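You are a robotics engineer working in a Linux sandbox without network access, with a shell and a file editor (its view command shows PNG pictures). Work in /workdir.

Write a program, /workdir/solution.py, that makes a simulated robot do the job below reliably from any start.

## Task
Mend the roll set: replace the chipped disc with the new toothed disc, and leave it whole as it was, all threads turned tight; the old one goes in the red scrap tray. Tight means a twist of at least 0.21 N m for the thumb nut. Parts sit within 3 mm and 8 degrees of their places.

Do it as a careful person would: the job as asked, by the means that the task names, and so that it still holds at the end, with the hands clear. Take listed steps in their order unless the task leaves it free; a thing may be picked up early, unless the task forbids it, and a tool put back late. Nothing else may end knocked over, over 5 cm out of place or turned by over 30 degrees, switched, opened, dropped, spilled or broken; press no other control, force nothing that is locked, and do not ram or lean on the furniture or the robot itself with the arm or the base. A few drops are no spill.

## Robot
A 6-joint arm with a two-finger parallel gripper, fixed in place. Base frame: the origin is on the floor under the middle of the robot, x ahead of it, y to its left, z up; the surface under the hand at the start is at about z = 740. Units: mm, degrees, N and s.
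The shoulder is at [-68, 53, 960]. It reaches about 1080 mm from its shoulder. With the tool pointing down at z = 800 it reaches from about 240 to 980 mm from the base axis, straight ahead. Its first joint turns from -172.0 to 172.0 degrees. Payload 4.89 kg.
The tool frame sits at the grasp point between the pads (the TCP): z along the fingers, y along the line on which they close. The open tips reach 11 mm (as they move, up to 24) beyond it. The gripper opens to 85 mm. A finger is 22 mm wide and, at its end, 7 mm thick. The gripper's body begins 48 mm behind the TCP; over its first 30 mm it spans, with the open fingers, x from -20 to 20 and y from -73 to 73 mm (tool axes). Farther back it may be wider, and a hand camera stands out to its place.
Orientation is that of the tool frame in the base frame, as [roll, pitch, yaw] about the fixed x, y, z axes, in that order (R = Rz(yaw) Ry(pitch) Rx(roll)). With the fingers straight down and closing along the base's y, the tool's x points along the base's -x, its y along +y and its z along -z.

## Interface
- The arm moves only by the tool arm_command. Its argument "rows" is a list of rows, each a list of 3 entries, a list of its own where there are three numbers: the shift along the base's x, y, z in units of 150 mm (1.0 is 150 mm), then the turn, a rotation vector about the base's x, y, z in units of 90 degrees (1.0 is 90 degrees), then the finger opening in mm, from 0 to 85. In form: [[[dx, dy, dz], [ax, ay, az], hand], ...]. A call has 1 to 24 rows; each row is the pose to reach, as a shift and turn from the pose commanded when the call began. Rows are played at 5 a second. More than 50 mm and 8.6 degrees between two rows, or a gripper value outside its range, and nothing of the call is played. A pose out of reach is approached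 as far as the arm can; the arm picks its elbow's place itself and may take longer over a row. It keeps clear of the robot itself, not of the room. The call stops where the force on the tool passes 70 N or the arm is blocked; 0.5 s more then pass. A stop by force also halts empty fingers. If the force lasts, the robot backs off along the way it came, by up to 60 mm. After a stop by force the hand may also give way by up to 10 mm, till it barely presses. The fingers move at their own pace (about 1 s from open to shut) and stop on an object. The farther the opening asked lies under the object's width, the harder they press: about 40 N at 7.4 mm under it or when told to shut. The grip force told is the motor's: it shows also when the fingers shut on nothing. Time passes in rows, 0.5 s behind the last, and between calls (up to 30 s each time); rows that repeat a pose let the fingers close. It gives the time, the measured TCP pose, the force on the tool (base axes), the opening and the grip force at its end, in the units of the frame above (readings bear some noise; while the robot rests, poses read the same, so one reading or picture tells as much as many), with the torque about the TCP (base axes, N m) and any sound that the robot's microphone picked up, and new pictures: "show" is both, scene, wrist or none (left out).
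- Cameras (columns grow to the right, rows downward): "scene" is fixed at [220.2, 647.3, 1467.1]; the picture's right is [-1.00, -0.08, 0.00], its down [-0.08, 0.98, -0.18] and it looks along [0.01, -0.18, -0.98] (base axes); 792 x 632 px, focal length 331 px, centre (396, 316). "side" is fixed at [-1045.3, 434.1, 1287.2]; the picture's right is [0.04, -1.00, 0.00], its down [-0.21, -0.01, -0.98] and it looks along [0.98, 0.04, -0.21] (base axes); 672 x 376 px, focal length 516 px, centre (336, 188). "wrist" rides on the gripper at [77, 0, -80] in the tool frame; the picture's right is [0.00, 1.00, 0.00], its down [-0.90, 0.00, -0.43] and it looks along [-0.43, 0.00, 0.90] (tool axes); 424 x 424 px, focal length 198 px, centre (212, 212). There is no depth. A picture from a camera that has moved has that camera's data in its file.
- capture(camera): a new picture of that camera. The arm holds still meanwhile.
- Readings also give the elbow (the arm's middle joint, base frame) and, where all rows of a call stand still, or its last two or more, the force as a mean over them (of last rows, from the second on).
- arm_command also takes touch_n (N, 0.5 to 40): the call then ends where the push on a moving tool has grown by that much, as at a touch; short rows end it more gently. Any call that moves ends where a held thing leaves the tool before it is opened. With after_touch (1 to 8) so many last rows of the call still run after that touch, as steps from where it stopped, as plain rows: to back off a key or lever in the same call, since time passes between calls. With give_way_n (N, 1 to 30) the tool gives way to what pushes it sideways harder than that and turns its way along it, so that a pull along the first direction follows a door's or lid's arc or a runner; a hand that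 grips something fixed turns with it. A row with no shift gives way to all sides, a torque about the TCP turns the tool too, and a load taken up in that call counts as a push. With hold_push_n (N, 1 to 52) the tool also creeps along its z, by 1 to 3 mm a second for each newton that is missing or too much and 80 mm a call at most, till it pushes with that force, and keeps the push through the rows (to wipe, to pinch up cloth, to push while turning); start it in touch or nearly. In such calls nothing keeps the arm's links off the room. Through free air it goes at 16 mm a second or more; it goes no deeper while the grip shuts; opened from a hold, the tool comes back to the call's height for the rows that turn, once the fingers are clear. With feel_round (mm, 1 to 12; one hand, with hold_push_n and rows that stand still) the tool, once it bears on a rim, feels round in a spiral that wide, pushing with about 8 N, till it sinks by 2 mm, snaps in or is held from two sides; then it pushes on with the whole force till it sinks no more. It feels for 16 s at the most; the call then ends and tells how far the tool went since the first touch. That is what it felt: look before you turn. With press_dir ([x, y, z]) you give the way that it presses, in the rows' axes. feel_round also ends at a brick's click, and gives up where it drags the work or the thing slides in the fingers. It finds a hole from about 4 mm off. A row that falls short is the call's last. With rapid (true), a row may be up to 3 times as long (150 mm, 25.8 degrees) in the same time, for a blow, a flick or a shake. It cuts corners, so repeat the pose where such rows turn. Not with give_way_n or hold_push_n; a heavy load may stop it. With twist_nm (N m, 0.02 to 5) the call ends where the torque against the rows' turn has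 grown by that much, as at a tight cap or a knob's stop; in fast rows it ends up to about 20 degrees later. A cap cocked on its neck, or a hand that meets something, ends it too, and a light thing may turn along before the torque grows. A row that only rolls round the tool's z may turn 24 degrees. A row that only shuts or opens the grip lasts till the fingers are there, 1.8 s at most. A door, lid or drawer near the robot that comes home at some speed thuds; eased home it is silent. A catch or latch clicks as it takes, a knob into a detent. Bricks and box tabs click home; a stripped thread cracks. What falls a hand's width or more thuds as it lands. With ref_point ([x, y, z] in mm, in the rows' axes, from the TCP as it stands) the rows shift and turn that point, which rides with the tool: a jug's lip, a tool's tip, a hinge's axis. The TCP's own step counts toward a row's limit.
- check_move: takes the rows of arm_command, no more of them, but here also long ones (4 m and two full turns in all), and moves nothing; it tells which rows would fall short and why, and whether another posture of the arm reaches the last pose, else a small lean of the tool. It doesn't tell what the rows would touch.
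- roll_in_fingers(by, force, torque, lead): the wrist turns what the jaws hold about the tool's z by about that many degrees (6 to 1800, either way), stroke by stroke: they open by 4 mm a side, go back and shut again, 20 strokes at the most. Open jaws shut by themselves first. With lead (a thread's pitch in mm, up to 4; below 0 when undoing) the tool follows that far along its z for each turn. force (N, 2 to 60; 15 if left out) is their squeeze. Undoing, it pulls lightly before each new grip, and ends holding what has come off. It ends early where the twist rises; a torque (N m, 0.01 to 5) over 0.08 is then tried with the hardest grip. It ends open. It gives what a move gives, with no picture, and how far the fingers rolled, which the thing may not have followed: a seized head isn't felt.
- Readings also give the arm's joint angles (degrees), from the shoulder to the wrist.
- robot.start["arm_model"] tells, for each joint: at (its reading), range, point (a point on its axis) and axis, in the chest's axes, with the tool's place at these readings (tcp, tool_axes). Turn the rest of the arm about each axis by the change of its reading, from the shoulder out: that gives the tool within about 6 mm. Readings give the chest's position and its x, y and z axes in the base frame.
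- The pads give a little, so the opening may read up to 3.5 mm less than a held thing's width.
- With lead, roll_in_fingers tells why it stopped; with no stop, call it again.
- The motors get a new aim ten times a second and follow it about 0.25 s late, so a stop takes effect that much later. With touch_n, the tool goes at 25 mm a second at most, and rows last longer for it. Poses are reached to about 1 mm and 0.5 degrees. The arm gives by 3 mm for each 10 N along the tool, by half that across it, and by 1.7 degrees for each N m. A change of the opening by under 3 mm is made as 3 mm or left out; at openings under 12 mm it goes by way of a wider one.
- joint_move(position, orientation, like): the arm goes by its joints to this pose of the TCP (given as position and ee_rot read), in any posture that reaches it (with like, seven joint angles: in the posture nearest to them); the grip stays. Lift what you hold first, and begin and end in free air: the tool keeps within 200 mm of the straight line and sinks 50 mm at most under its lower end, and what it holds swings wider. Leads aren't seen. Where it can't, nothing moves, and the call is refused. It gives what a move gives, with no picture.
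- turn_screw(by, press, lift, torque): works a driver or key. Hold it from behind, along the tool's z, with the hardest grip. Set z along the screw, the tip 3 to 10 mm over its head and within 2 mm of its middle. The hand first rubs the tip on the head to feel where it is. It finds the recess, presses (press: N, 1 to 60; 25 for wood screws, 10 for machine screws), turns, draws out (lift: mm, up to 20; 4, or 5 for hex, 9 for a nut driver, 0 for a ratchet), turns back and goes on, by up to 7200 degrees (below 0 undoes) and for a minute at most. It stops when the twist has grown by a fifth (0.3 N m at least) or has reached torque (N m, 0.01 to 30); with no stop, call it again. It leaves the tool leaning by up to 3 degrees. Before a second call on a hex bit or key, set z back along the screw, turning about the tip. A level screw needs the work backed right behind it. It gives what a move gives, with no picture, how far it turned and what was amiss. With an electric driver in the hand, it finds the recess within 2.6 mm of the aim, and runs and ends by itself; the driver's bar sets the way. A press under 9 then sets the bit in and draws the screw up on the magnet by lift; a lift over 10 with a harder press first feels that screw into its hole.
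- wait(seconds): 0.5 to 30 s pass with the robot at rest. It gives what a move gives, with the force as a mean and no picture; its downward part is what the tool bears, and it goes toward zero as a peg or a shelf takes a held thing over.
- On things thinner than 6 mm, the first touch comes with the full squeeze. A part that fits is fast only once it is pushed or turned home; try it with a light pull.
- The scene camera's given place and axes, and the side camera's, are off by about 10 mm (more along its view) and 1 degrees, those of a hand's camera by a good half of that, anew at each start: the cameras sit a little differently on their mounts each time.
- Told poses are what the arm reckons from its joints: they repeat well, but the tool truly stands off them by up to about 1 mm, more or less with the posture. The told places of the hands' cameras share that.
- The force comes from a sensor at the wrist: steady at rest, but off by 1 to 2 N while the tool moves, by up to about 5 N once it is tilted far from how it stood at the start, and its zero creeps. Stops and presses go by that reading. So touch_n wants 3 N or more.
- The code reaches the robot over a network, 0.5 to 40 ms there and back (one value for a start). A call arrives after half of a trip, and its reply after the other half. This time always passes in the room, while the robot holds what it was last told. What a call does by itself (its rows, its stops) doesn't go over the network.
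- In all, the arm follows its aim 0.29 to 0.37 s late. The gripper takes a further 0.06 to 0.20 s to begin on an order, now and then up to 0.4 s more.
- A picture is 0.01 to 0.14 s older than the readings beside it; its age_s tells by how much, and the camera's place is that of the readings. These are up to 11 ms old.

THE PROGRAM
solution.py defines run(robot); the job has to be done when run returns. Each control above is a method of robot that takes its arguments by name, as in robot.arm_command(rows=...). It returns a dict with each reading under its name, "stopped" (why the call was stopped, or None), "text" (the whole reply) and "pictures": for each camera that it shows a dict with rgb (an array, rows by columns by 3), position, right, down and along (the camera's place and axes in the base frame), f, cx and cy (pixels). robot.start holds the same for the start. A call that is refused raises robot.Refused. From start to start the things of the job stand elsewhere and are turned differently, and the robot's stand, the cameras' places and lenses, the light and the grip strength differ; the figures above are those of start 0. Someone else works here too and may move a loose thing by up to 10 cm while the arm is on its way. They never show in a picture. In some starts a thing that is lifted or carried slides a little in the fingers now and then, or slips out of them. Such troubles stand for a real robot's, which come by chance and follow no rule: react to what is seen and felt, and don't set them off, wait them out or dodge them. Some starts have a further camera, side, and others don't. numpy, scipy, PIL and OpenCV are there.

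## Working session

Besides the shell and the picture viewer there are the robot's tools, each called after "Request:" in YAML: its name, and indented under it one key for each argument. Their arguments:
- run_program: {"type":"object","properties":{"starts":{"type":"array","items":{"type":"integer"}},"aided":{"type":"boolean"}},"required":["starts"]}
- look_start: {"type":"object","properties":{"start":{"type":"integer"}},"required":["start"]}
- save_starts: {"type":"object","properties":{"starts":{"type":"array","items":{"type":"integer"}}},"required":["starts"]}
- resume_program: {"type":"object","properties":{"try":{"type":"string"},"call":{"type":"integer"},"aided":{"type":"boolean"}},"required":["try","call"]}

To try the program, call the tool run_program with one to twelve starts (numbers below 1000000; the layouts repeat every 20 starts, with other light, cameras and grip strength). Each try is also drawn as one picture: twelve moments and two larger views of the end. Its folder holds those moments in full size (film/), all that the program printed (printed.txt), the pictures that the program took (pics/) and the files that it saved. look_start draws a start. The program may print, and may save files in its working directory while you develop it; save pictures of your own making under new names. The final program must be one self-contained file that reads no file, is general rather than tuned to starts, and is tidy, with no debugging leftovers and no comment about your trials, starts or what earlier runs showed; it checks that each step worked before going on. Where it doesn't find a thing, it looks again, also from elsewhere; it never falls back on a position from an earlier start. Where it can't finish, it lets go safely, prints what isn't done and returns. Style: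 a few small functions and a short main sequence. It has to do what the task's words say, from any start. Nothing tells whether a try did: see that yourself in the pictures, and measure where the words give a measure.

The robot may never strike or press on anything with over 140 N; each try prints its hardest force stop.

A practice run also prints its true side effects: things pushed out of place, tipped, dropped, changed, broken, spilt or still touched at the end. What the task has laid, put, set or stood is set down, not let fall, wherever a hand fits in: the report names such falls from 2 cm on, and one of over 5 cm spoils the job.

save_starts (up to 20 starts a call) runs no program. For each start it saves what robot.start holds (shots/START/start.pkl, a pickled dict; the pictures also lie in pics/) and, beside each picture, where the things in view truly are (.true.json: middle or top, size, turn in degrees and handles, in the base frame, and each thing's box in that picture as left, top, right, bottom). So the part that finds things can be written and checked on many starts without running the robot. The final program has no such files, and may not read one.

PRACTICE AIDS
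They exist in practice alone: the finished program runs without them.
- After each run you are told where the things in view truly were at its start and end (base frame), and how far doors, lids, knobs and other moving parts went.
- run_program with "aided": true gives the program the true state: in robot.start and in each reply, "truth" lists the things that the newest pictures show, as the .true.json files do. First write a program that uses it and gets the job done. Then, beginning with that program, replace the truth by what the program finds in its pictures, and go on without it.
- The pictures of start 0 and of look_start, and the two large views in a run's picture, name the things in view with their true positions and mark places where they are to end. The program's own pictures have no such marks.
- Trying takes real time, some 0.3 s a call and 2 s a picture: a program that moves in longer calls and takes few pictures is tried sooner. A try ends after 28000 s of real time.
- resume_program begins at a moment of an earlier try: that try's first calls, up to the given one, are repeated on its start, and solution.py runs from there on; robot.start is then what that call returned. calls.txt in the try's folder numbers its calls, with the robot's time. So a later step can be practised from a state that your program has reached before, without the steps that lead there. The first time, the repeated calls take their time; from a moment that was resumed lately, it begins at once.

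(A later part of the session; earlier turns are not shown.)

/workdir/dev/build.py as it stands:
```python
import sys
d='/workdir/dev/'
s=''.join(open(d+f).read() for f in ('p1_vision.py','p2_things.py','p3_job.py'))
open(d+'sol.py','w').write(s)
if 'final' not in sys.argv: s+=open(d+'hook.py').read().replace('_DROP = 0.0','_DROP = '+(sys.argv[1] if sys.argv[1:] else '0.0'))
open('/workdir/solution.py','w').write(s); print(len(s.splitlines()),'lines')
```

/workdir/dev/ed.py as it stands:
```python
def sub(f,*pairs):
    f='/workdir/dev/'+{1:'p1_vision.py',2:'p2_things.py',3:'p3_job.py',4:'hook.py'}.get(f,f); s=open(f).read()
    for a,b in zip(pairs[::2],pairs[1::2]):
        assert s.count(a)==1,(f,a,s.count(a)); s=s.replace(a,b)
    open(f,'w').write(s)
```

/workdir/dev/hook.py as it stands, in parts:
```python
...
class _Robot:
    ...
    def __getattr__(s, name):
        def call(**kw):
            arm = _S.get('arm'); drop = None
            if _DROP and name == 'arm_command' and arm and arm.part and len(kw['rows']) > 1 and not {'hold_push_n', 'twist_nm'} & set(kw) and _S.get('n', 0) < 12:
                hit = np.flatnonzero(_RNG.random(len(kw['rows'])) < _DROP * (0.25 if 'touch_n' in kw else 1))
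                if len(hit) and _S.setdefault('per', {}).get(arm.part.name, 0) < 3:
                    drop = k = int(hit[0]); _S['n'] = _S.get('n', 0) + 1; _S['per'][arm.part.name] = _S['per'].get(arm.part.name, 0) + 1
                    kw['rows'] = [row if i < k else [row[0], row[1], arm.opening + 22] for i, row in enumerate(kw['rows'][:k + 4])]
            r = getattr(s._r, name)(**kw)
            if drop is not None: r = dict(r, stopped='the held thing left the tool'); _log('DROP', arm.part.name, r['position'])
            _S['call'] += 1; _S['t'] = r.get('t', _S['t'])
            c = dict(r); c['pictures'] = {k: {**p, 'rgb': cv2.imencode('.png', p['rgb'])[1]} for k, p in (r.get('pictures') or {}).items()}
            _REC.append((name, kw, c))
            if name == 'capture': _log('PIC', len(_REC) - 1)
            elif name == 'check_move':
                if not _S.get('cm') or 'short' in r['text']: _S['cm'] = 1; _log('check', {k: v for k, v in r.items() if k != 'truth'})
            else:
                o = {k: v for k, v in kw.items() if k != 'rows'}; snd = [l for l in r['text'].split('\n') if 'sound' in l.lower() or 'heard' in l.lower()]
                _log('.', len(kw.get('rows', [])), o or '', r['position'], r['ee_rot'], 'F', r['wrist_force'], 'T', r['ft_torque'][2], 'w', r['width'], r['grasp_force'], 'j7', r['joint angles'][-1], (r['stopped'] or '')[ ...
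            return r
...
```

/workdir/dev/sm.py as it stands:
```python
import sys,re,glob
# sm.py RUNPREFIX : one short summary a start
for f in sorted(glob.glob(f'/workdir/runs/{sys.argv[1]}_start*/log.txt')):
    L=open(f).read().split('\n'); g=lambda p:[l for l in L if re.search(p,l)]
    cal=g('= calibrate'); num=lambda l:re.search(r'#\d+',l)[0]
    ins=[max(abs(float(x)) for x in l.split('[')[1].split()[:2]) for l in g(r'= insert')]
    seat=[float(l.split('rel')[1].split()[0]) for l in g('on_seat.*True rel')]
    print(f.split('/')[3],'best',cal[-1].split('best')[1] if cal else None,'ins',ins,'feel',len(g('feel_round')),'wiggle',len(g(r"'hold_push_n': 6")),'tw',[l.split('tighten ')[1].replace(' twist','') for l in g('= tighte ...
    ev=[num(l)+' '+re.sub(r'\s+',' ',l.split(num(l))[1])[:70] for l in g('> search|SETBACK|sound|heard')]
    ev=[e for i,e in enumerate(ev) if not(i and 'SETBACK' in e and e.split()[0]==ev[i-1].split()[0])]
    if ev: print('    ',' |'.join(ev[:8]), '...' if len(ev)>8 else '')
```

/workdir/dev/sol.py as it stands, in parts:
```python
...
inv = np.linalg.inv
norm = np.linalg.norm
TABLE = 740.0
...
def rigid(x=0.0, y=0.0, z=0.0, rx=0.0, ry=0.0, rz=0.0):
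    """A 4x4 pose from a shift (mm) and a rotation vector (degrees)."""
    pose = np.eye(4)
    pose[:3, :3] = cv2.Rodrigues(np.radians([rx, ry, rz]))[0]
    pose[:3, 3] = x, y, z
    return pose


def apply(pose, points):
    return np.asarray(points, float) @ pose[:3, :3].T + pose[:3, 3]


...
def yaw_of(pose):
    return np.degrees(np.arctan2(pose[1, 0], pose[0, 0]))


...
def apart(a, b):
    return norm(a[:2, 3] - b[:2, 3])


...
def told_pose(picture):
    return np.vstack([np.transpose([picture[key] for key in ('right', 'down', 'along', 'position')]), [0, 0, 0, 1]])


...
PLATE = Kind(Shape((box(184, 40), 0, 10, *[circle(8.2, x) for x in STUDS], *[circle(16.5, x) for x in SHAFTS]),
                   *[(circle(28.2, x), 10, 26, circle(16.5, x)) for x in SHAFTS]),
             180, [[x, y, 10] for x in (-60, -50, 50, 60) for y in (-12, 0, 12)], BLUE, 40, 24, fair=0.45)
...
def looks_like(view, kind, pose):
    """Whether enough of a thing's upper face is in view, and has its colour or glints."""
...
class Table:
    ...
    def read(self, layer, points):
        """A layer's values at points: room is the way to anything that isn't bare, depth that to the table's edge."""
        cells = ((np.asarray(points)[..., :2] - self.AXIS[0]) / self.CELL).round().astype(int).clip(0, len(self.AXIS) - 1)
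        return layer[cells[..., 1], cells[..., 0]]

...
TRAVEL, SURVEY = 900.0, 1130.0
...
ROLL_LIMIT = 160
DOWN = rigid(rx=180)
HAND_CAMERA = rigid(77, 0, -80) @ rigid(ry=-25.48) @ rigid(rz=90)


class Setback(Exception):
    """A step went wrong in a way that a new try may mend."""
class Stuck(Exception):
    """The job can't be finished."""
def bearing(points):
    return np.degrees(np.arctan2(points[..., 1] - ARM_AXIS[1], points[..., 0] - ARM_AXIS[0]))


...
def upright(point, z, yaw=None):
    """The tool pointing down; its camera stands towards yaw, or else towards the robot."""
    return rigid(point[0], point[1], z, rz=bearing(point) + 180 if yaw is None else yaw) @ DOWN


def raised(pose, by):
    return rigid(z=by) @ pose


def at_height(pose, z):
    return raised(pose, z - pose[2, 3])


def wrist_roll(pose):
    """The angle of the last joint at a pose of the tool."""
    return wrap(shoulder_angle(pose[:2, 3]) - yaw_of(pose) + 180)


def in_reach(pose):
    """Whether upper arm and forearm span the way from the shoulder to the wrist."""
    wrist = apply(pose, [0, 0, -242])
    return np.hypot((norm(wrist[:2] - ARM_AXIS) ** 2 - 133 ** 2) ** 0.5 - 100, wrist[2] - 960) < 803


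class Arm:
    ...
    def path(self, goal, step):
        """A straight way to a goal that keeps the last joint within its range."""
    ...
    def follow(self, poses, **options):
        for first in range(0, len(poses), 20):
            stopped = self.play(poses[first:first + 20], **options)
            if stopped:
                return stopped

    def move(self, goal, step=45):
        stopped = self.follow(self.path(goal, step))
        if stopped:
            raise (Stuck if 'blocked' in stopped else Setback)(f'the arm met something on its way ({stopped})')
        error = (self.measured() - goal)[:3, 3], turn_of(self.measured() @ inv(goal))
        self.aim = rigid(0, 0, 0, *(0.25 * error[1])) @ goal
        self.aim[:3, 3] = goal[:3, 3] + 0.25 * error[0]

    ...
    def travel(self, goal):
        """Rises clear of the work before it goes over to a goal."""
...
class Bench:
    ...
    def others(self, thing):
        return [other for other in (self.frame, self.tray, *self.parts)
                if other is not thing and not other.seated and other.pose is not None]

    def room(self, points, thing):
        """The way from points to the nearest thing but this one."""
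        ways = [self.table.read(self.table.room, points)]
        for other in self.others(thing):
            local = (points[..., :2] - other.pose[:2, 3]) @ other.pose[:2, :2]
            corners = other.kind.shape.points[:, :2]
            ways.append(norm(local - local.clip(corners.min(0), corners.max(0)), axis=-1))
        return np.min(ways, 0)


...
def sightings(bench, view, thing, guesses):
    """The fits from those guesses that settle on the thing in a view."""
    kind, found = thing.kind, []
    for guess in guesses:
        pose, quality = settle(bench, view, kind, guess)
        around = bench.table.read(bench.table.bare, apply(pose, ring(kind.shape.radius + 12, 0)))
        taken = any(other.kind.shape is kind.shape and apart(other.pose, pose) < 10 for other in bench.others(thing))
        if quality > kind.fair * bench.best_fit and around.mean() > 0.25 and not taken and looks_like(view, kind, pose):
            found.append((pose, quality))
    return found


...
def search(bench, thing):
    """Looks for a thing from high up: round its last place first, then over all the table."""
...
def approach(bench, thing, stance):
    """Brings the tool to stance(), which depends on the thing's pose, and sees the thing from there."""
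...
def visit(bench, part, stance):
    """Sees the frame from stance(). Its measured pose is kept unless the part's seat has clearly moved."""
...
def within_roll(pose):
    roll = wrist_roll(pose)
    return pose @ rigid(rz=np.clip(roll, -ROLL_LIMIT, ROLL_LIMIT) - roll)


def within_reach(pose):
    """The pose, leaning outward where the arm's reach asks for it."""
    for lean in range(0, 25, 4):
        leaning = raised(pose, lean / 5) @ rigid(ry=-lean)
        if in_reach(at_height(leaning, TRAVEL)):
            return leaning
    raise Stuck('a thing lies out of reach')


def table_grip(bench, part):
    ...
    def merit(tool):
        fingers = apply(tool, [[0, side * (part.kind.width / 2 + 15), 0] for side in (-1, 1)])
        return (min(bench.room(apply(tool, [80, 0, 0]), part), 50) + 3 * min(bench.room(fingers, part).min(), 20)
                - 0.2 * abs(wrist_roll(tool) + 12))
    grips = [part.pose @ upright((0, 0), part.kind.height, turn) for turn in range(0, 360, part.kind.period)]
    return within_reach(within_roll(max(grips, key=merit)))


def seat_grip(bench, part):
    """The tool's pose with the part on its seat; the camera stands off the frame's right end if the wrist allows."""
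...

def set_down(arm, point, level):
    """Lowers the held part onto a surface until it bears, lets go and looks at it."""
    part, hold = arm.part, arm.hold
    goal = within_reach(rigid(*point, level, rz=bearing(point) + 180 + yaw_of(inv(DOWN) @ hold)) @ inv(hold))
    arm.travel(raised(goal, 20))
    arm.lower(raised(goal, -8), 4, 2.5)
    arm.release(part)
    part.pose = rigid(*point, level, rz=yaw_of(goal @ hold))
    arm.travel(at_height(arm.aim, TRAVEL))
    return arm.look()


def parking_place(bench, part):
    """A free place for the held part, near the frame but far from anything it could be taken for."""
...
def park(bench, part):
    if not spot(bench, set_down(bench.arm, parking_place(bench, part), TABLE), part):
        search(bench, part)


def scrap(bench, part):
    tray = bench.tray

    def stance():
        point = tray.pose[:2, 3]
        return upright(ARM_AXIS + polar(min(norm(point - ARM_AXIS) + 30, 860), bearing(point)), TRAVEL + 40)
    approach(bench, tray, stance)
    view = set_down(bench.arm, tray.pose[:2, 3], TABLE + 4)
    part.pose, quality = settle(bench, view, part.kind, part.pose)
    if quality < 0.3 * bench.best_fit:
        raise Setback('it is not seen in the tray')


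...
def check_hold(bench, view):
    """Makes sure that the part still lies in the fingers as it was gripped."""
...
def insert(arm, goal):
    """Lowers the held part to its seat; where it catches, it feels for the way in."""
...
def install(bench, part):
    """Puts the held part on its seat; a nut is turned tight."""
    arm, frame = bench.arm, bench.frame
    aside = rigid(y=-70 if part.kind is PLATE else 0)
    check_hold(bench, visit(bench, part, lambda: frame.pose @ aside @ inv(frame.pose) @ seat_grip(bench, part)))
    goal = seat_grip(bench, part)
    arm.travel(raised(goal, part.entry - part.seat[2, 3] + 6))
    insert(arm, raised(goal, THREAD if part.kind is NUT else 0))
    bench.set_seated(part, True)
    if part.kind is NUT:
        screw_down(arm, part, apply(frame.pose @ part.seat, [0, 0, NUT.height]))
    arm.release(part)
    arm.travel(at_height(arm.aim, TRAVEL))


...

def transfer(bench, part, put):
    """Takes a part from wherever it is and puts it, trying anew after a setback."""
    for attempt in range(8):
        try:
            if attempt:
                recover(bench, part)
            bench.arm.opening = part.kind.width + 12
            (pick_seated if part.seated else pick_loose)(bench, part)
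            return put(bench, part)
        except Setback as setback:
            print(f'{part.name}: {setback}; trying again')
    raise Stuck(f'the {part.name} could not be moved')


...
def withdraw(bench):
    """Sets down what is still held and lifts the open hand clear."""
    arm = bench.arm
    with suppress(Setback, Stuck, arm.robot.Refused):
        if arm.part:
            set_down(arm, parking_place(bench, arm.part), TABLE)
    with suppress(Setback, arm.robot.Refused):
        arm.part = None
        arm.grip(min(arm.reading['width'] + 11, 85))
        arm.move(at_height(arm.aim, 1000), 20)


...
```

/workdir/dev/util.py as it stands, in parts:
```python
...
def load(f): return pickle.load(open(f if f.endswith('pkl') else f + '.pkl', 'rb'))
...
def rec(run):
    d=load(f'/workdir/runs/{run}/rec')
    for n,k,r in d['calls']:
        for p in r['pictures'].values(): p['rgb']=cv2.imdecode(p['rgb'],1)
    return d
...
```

View /workdir/runs/016_start13/film.png

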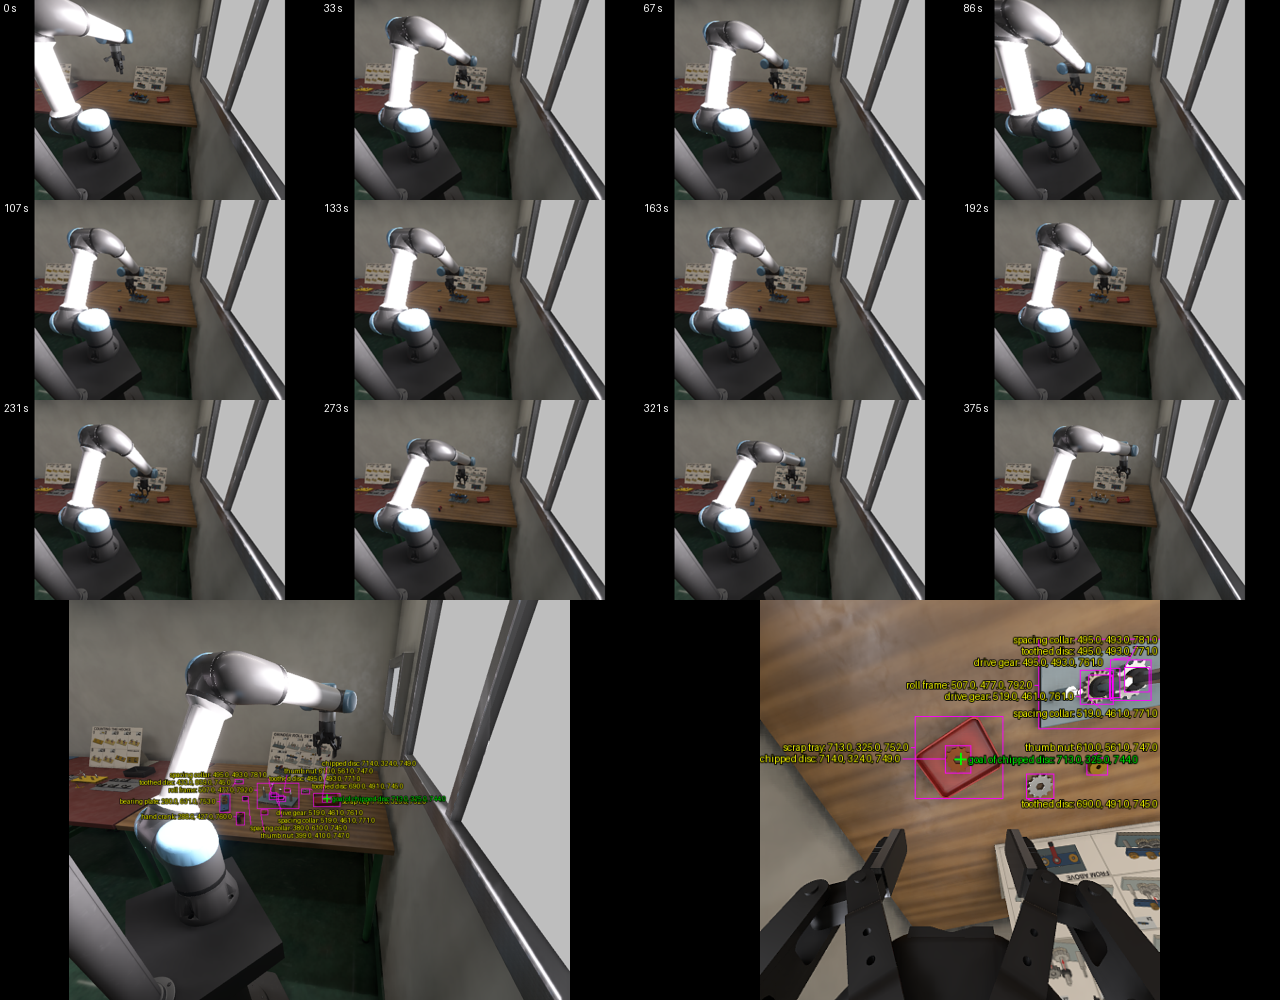

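```bash
cd /workdir/dev; cat > slips.py <<'E'
from util import *
import glob
# slips.py PREFIX... : every loss of a held part, with how it landed
for pre in sys.argv[1:]:
  for f in sorted(glob.glob(f'/workdir/runs/{pre}_start*/rec.pkl')):
    d=load(f); C=d['calls']; L=open(f.replace('rec.pkl','log.txt')).read().split('\n')
    import re
    for i,(n,k,r) in enumerate(C):
        if 'left the tool' not in (r.get('stopped') or ''): continue
        name=[l for l in L if '> transfer' in l and int(re.search(r'#(\d+)',l)[1])<=i][-1].split('transfer ')[1]
        key=name.split()[-1]; key='chipped' if 'chipped' in name else key
        j=i
        while j>0 and not (len(C[j][1].get('rows',[]))==1 and C[j][2]['grasp_force']>10 and C[j-1][2]['grasp_force']<10): j-=1
        land=None
        for q in range(i+1,min(i+25,len(C))):
            T=[t for t in C[q][2].get('truth',[]) if key in t['name'] and 'centre' in t and np.linalg.norm(np.array(t['centre'][:2])-r['position'][:2])<130]
            if T and C[q][0]=='capture':
                t=min(T,key=lambda t:np.linalg.norm(np.array(t['centre'][:2])-r['position'][:2])); land=(t['centre'],t['tilt']); break
        rows=np.array([x[0] for x in k['rows']])*150
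        print(f.split('/')[3][4:],i+1,name,'dt',round(r['t']-C[j][2]['t'],1),'from',np.round(C[i-1][2]['position']),'at',np.round(r['position']),'goal',np.round(rows[-1]),'step',np.round(np.linalg.norm(rows[0])),'w',r['width'],'land',land)
E
python3 slips.py 013 014; echo; python3 slips.py 015
```

```text
start11 184 chipped disc dt 2.3 from [609. 443. 799.] at [609. 443. 835.] goal [ 0.  0. 51.] step 4.0 w 38.4 land ([609.0, 443.0, 781.0], 0)
start14 133 bearing plate dt 6.8 from [360. 528. 900.] at [470. 190. 900.] goal [ 109. -338.   -0.] step 44.0 w 30.4 land ([458.0, 236.0, 753.0], 0)
start14 179 spacing collar dt 4.7 from [358. 508. 901.] at [363. 508. 901.] goal [122.  -8.  -0.] step 20.0 w 17.9 land ([358.0, 508.0, 771.0], 0)
start5 132 bearing plate dt 8.0 from [100. 460. 900.] at [100. 460. 784.] goal [   0.    0. -116.] step 39.0 w 29.9 land ([98.0, 460.0, 753.0], 0)

start15 113 right thumb nut dt 9.0 from [482. 583. 900.] at [350. 548. 900.] goal [-132.  -35.    0.] step 23.0 w 41.6 land ([300.0, 650.0, 747.0], 0)
start16 75 left thumb nut dt 10.7 from [671. 268. 900.] at [541. 185. 900.] goal [-130.  -83.    0.] step 12.0 w 42.0 land ([602.0, 207.0, 747.0], 180)
start16 135 right thumb nut dt 10.0 from [672. 116. 900.] at [690.  68. 900.] goal [ 17. -48.   0.] step 6.0 w 41.2 land ([734.0, 109.0, 747.0], 180)
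start17 31 hand crank dt 8.0 from [210. 510. 789.] at [210. 510. 775.] goal [  0.   0. -14.] step 2.0 w 39.7 land ([203.0, 486.0, 760.0], 0)
start17 137 right thumb nut dt 15.4 from [450. 560. 785.] at [450. 560. 765.] goal [ -0.  -0. -28.] step 2.0 w 41.2 land ([450.0, 560.0, 747.0], 0)
start17 182 upper disc dt 4.9 from [416. 422. 872.] at [416. 422. 900.] goal [ 0.  0. 28.] step 14.0 w 60.5 land ([416.0, 422.0, 771.0], 0)
start17 194 upper disc dt 7.0 from [416. 422. 900.] at [484. 325. 900.] goal [ 68. -97.   0.] step 17.0 w 60.5 land ([475.0, 310.0, 745.0], 180)Traceback (most recent call last):
  File "/workdir/dev/slips.py", line 20, in <module>
    print(f.split('/')[3][4:],i+1,name,'dt',round(r['t']-C[j][2]['t'],1),'from',np.round(C[i-1][2]['position']),'at',np.round(r['position']),'goal',np.round(rows[-1]),'step',np.round(np.linalg.norm(rows[0])),'w',r['width'],'land',land)
                                                                                         ~~~~~~~~~^^^^^^^^^^^^
KeyError: 'position'
Traceback (most recent call last):
  File "/workdir/dev/slips.py", line 20, in <module>
    print(f.split('/')[3][4:],i+1,name,'dt',round(r['t']-C[j][2]['t'],1),'from',np.round(C[i-1][2]['position']),'at',np.round(r['position']),'goal',np.round(rows[-1]),'step',np.round(np.linalg.norm(rows[0])),'w',r['width'],'land',land)
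                                                                                         ~~~~~~~~~^^^^^^^^^^^^
KeyError: 'position'
```

```bash
cd /workdir/dev; sed -i "s/'from',np.round(C\[i-1\]\[2\]\['position'\])/'from',np.round(C[i-1][2].get('position',[0]))/" slips.py; python3 - <<'E'
from util import *
d=load('/workdir/runs/015_start9/rec')
m=d['start']['arm_model']
print({k:v for k,v in m.items() if k!='joints'} if isinstance(m,dict) else '')
for j in m['joints']: print(j)
E
python3 - <<'E'
import sys; sys.path.insert(0,'/workdir/dev')
from ed import sub
sub(2,'''    def move(self, goal, step=45):
        stopped = self.follow(self.path(goal, step))
        if stopped:
            raise (Stuck if 'blocked' in stopped else Setback)(f'the arm met something on its way ({stopped})')
        error''','''    def go(self, poses):
        stopped = self.follow(poses)
        if stopped:
            raise (Stuck if 'blocked' in stopped else Setback)(f'the arm met something on its way ({stopped})')

    def move(self, goal, step=45):
        self.go(self.path(goal, step))
        error''',
'''DOWN = rigid(rx=180)
''','''DOWN = rigid(rx=180)
HAND_CORNERS = [[x, side * y, z] for x, y, z in ((0, 35, 22), (0, 55, -15), (0, 73, -48), (50, 30, -48), (95, 25, -55))
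                for side in (-1, 1)]
''')
sub(3,'''    def room(self, points, thing):
        """The way from points to the nearest thing but this one."""
        ways = [self.table.read(self.table.room, points)]
        for other in self.others(thing):
            local = (points[..., :2] - other.pose[:2, 3]) @ other.pose[:2, :2]
            corners = other.kind.shape.points[:, :2]
            ways.append(norm(local - local.clip(corners.min(0), corners.max(0)), axis=-1))
        return np.min(ways, 0)
''','''    def obstacles(self, points, thing):
        """For all that isn't bare table, and for each thing but this one: the way to it from points, and its top."""
        yield self.table.read(self.table.room, points) + 8, TABLE + 104
        for other in self.others(thing):
            local = (points[..., :2] - other.pose[:2, 3]) @ other.pose[:2, :2]
            low, high = other.kind.shape.points.min(0), other.kind.shape.points.max(0)
            yield norm(local - local.clip(low[:2], high[:2]), axis=-1), TABLE + high[2]

    def room(self, points, thing):
        return np.min([ways for ways, _ in self.obstacles(points, thing)], 0)

    def least_height(self, tool):
        """How low the TCP may go at a pose, with room under the hand and the held part."""
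        part = self.arm.part
        points = np.vstack([apply(tool, HAND_CORNERS), apply(tool @ self.arm.hold, part.kind.shape.points[::5])])
        tops = np.max([np.where(ways < 18, top, TABLE + 4) for ways, top in self.obstacles(points, part)], 0)
        return tool[2, 3] + (tops + 12 - points[:, 2]).max()
''',
'''    """The pose, leaning outward where the arm's reach asks for it."""
    for lean in range(0, 25, 4):
        leaning = raised(pose, lean / 5) @ rigid(ry=-lean)
        if in_reach(at_height(leaning, TRAVEL)):
            return leaning
    raise Stuck('a thing lies out of reach')
''','''    """The pose, leaning outward as far as the arm's reach asks for it."""
    for lean in range(0, 37, 4):
        leaning = raised(pose, lean / 5) @ rigid(ry=-lean)
        if in_reach(at_height(leaning, TRAVEL)):
            break
    return leaning
''',
'''                - 0.2 * abs(wrist_roll(tool) + 12))
    grips = [part.pose @ upright((0, 0), part.kind.height, turn) for turn in range(0, 360, part.kind.period)]
    return within_reach(within_roll(max(grips, key=merit)))
''','''                - 0.2 * abs(wrist_roll(tool) + 12) - 3000 * tool[2, 2])
    grips = [part.pose @ upright((0, 0), part.kind.height, turn) for turn in range(0, 360, part.kind.period)]
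    return max((within_reach(within_roll(grip)) for grip in grips), key=merit)
''',
'''def set_down(arm, point, level):
    """Lowers the held part onto a surface until it bears, lets go and looks at it."""
    part, hold = arm.part, arm.hold
    goal = within_reach(rigid(*point, level, rz=bearing(point) + 180 + yaw_of(inv(DOWN) @ hold)) @ inv(hold))
    arm.travel(raised(goal, 20))
''','''def carry(bench, goal):
    """Takes the held part to a goal, as low as the things on the way allow, and turns it away from the frame."""
    arm = bench.arm
    near, far = sorted((arm.aim, goal), key=lambda pose: apart(pose, bench.frame.pose))
    corner = within_roll(at_height(rigid(*(far - near)[:3, 3]) @ near, TABLE))
    for end in corner, goal:
        poses = [arm.aim, *arm.path(at_height(end, arm.aim[2, 3]), 22)]
        least = np.array([bench.least_height(pose) for pose in poses])
        least[[0, -1]] = np.maximum(least[[0, -1]], [arm.aim[2, 3], end[2, 3]])
        rows = np.arange(len(poses))
        heights = (least - 40 * abs(rows - rows[:, None])).max(1)
        arm.go(arm.path(at_height(arm.aim, heights[0]), 30) + [*map(at_height, poses, heights)][1:])
    arm.move(goal, 30)


def set_down(bench, point, level):
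    """Lowers the held part onto a surface until it bears, lets go and looks at it."""
    arm = bench.arm
    part, hold = arm.part, arm.hold
    goal = within_reach(rigid(*point, level, rz=bearing(point) + 180 + yaw_of(inv(DOWN) @ hold)) @ inv(hold))
    carry(bench, raised(goal, 16))
''',
'set_down(bench.arm, parking_place(bench, part), TABLE)','set_down(bench, parking_place(bench, part), TABLE)',
'set_down(bench.arm, tray.pose','set_down(bench, tray.pose',
'set_down(arm, parking_place(bench, arm.part), TABLE)','set_down(bench, parking_place(bench, arm.part), TABLE)',
'''    approach(bench, tray, stance)
''','''    carry(bench, stance())
    approach(bench, tray, stance)
''',
'''    aside = rigid(y=-70 if part.kind is PLATE else 0)
    check_hold(bench, visit(bench, part, lambda: frame.pose @ aside @ inv(frame.pose) @ seat_grip(bench, part)))
''','''    if arm.hold[2, 2] > -0.999:
        raise Setback('it had to be taken with a leaning hand')

    def stance():
        return frame.pose @ rigid(y=-70 if part.kind is PLATE else 0) @ inv(frame.pose) @ seat_grip(bench, part)
    carry(bench, at_height(stance(), TRAVEL))
    check_hold(bench, visit(bench, part, stance))
''',
'''        if quality > kind.fair * bench.best_fit and around.mean() > 0.25 and not taken and looks_like(view, kind, pose):''',
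'''        on_table = around.mean() > 0.25 and bench.table.read(bench.table.depth, pose[:3, 3]) > 0
        if quality > kind.fair * bench.best_fit and on_table and not taken and looks_like(view, kind, pose):''')
E
cd /workdir; python3 dev/build.py
```

```text
{'at': [17.64, 2.33, 0.0, 91.48, 93.83, 90.02, 17.62], 'range': [[-170.0, 170.0], [-95.0, 112.0], [0.0, 0.0], [2.0, 164.0], [-66.0, 273.0], [-170.0, 170.0], [-175.0, 175.0]], 'point': [[60.0, 0.0, 0.0], [18.2, 131.5, 0.0], [18.2, 131.5, 0.0], [74.3, 11.9, 424.6], [447.1, 130.4, 398.7], [408.6, 251.5, 398.7], [503.9, 281.8, 298.7]], 'axis': [[0.0, 0.0, 1.0], [-0.3031, 0.953, 0.0], [0.0, 0.0, 0.0], [-0.3031, 0.953, 0.0], [0.3031, -0.953, 0.0], [-0.953, -0.3031, -0.0004], [0.0005, -0.0001, -1.0]], 'slides': [False, False, False, False, False, False, False], 'tcp': [504.0, 281.7, 156.7], 'tool_axes': [[-1.0, -0.0004, -0.0005], [-0.0004, 1.0, -0.0001], [0.0005, -0.0001, -1.0]]}
1139 linesTraceback (most recent call last):
  File "<stdin>", line 5, in <module>
KeyError: 'joints'
```

```bash
cd /workdir/dev; python3 - <<'E'
from ed import sub
sub(3,"yield self.table.read(self.table.room, points) + 8, TABLE + 104","yield self.table.read(self.table.room, points), TABLE + 104","ways < 18","ways < 15")
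E
cd /workdir; python3 dev/build.py
```

```text
1139 lines
```

Request:
run_program:
  starts: [13,27]
  aided: true

```text
start 13: the program ran to its end; ended at 777 s after 449 calls; force stops 0; side effects: none; picture: runs/017_start13/film.png
truly, at the start (base frame, mm): roll frame middle [507.0, 477.0, 792.0], turned -53.0 degrees; drive gear middle [495.0, 493.0, 761.0], turned -53.0 degrees; drive gear middle [519.0, 461.0, 761.0], turned -43.0 degrees; toothed disc middle [495.0, 493.0, 771.0], turned -53.0 degrees; toothed disc middle [433.0, 859.0, 745.0], turned 89.0 degrees; toothed disc middle [495.0, 493.0, 791.0], turned -53.0 degrees; bearing plate middle [507.0, 477.0, 810.0], turned -53.0 degrees; hand crank middle [473.0, 476.0, 842.0], turned -53.0 degrees; thumb nut middle [461.0, 537.0, 814.0], turned -53.0 degrees; thumb nut middle [553.0, 416.0, 814.0], turned -53.0 degrees; chipped disc middle [519.0, 461.0, 781.0], turned -43.0 degrees; red scrap tray top [713.0, 325.0, 744.0], turned -31.0 degrees
truly, at the end (base frame, mm): roll frame middle [507.0, 476.0, 792.0], turned -53.0 degrees; drive gear middle [494.0, 492.0, 761.0], turned -53.0 degrees; drive gear middle [519.0, 460.0, 761.0], turned -43.0 degrees; toothed disc middle [494.0, 492.0, 771.0], turned -53.0 degrees; toothed disc middle [519.0, 460.0, 781.0], turned 137.0 degrees; toothed disc middle [494.0, 492.0, 791.0], turned -53.0 degrees; bearing plate middle [506.0, 476.0, 810.0], turned -53.0 degrees; hand crank middle [473.0, 476.0, 842.0], turned -53.0 degrees; thumb nut middle [461.0, 537.0, 814.0], turned -53.0 degrees; thumb nut middle [552.0, 416.0, 814.0], turned -117.0 degrees; chipped disc middle [713.0, 324.0, 749.0], turned -154.0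 degrees; red scrap tray top [713.0, 325.0, 744.0], turned -31.0 degrees; scrap tray middle [713.0, 325.0, 752.0], turned -31.0 degrees; leaflet middle [807.0, 714.0, 873.0], turned -53.0 degrees
new disc: it had to be taken with a leaning hand; trying again
end t 776.8 cpu 58

start 27: the program ran to its end; ended at 747 s after 440 calls; force stops 0; side effects: none; picture: runs/017_start27/film.png
truly, at the start (base frame, mm): roll frame middle [509.0, 599.0, 792.0], turned -85.0 degrees; drive gear middle [507.0, 619.0, 761.0], turned -85.0 degrees; drive gear middle [510.0, 580.0, 761.0], turned -75.0 degrees; toothed disc middle [507.0, 619.0, 771.0], turned -85.0 degrees; spacing collar middle [510.0, 580.0, 771.0], turned -75.0 degrees; spacing collar middle [507.0, 619.0, 781.0], turned -85.0 degrees; toothed disc middle [351.0, 457.0, 745.0], turned -60.0 degrees; toothed disc middle [507.0, 619.0, 791.0], turned -85.0 degrees; spacing collar middle [510.0, 579.0, 791.0], turned -75.0 degrees; bearing plate middle [509.0, 599.0, 810.0], turned -85.0 degrees; hand crank middle [480.0, 617.0, 842.0], turned -85.0 degrees; thumb nut middle [503.0, 675.0, 814.0], turned -85.0 degrees; thumb nut middle [515.0, 524.0, 814.0], turned -85.0 degrees; chipped disc middle [510.0, 579.0, 781.0], turned -75.0 degrees; red scrap tray top [629.0, 388.0, 744.0], turned -48.0 degrees
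truly, at the end (base frame, mm): roll frame middle [509.0, 599.0, 792.0], turned -86.0 degrees; drive gear middle [507.0, 619.0, 761.0], turned -86.0 degrees; drive gear middle [510.0, 579.0, 761.0], turned -75.0 degrees; toothed disc middle [507.0, 619.0, 771.0], turned -86.0 degrees; spacing collar middle [510.0, 579.0, 771.0], turned -75.0 degrees; spacing collar middle [507.0, 619.0, 781.0], turned -86.0 degrees; toothed disc middle [511.0, 579.0, 781.0], turned -15.0 degrees; toothed disc middle [507.0, 619.0, 791.0], turned -26.0 degrees; spacing collar middle [510.0, 579.0, 791.0], turned -14.0 degrees; bearing plate middle [509.0, 599.0, 810.0], turned -85.0 degrees; hand crank middle [480.0, 617.0, 842.0], turned -86.0 degrees; thumb nut middle [503.0, 675.0, 814.0], turned -131.0 degrees; thumb nut middle [515.0, 523.0, 814.0], turned -134.0 degrees; chipped disc middle [631.0, 387.0, 749.0], turned -145.0 degrees; red scrap tray top [629.0, 388.0, 744.0], turned -48.0 degrees; leaflet middle [646.0, 779.0, 873.0], turned -48.0 degrees
spacing collar: it slipped from the fingers; trying again
end t 747.0 cpu 53
```

```bash
cd /workdir/dev; python3 sm.py 017; python3 slips.py 017; python3 - <<'E'
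from util import *
d=load('/workdir/runs/017_start27/rec'); C=d['calls']
for i,(n,k,r) in enumerate(C[:150]):
    if n=='arm_command' and r['grasp_force']>10 and len(k['rows'])>1 and 'position' in C[i-1][2]:
        rows=np.array([x[0] for x in k['rows']])*150
        if abs(rows[-1]).max()>10: print(i,np.round(C[i-1][2]['position']),'z',np.round(rows[:,2]+C[i-1][2]['position'][2]-740).astype(int).tolist(),'xy',np.round(np.linalg.norm(rows[-1,:2])))
E
```

```text
017_start13 best  0.66 ins [0.47, 0.35, 0.18, 0.17, 0.25, 0.67, 0.11] feel 0 wiggle 0 tw ['False -0.05', 'True 0.38', 'True 0.36'] seat 0.68 end 776.8
     #195  !! SETBACK install it had to be taken with a leaning hand 
017_start27 best  0.76 ins [0.34, 0.24, 0.43, 0.29, 0.63, 0.32, 0.05] feel 0 wiggle 0 tw ['True 0.39', 'False 0.03', 'True 0.47'] seat 0.82 end 747.0
     #220  !! SETBACK install it slipped from the fingers 
start27 220 spacing collar dt 4.2 from [380. 350. 782.] at [428. 436. 800.] goal [131. 229. 119.] step 0.0 w 18.3 land ([405.0, 396.0, 745.0], 0)
26 [508. 619. 852.] z [116, 119, 123, 127, 130, 134, 138] xy 0.0
27 [508. 619. 878.] z [145, 145, 145, 145, 105, 65, 45, 45, 45, 45] xy 178.0
30 [330. 620. 785.] z [42, 40, 38, 35, 33, 30, 28, 26, 23, 21] xy 0.0
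71 [503. 675. 850.] z [138, 138, 138, 138, 138, 138, 138, 138, 138, 138, 138, 98, 61, 61] xy 268.0
72 [460. 410. 801.] z [61, 61, 38, 68, 61, 61, 38, 38, 38, 38, 38, 38, 38, 38, 38, 38, 38, 38, 38, 41] xy 0.0
74 [460. 410. 781.] z [39, 37, 34, 32, 29, 27, 25, 22, 20, 17] xy 0.0
115 [515. 523. 850.] z [138, 138, 138, 138, 98, 98, 138, 138, 138, 138, 98, 68, 61, 61] xy 279.0
116 [240. 480. 801.] z [61, 61, 61, 61, 61, 61, 61, 61, 38, 38, 38, 38, 38, 38, 38, 38, 38, 41] xy 0.0
118 [240. 480. 782.] z [39, 37, 35, 32, 30, 27, 25, 23, 20, 18] xy 0.0
129 [509. 599. 821.] z [85, 89, 92, 96, 100, 103, 107, 111, 115, 118, 122, 126, 129, 133] xy 0.0
130 [510. 599. 872.] z [139, 139, 139, 139, 137, 100, 72, 72, 72, 72, 72, 72, 72, 39, 39, 39, 39, 39] xy 362.0
133 [150. 640. 780.] z [38, 35, 33, 30, 28, 26, 23, 21, 18, 16] xy 0.0
144 [508. 619. 809.] z [73, 77, 81, 85, 89, 93, 97, 100, 104, 108, 112, 116, 120, 124, 128, 132] xy 0.0
145 [508. 618. 872.] z [139, 139, 139, 139, 139, 139, 101, 68, 39] xy 171.0
148 [370. 720. 779.] z [36, 34, 32, 29, 27, 24, 22, 20, 17, 15] xy 0.0
```

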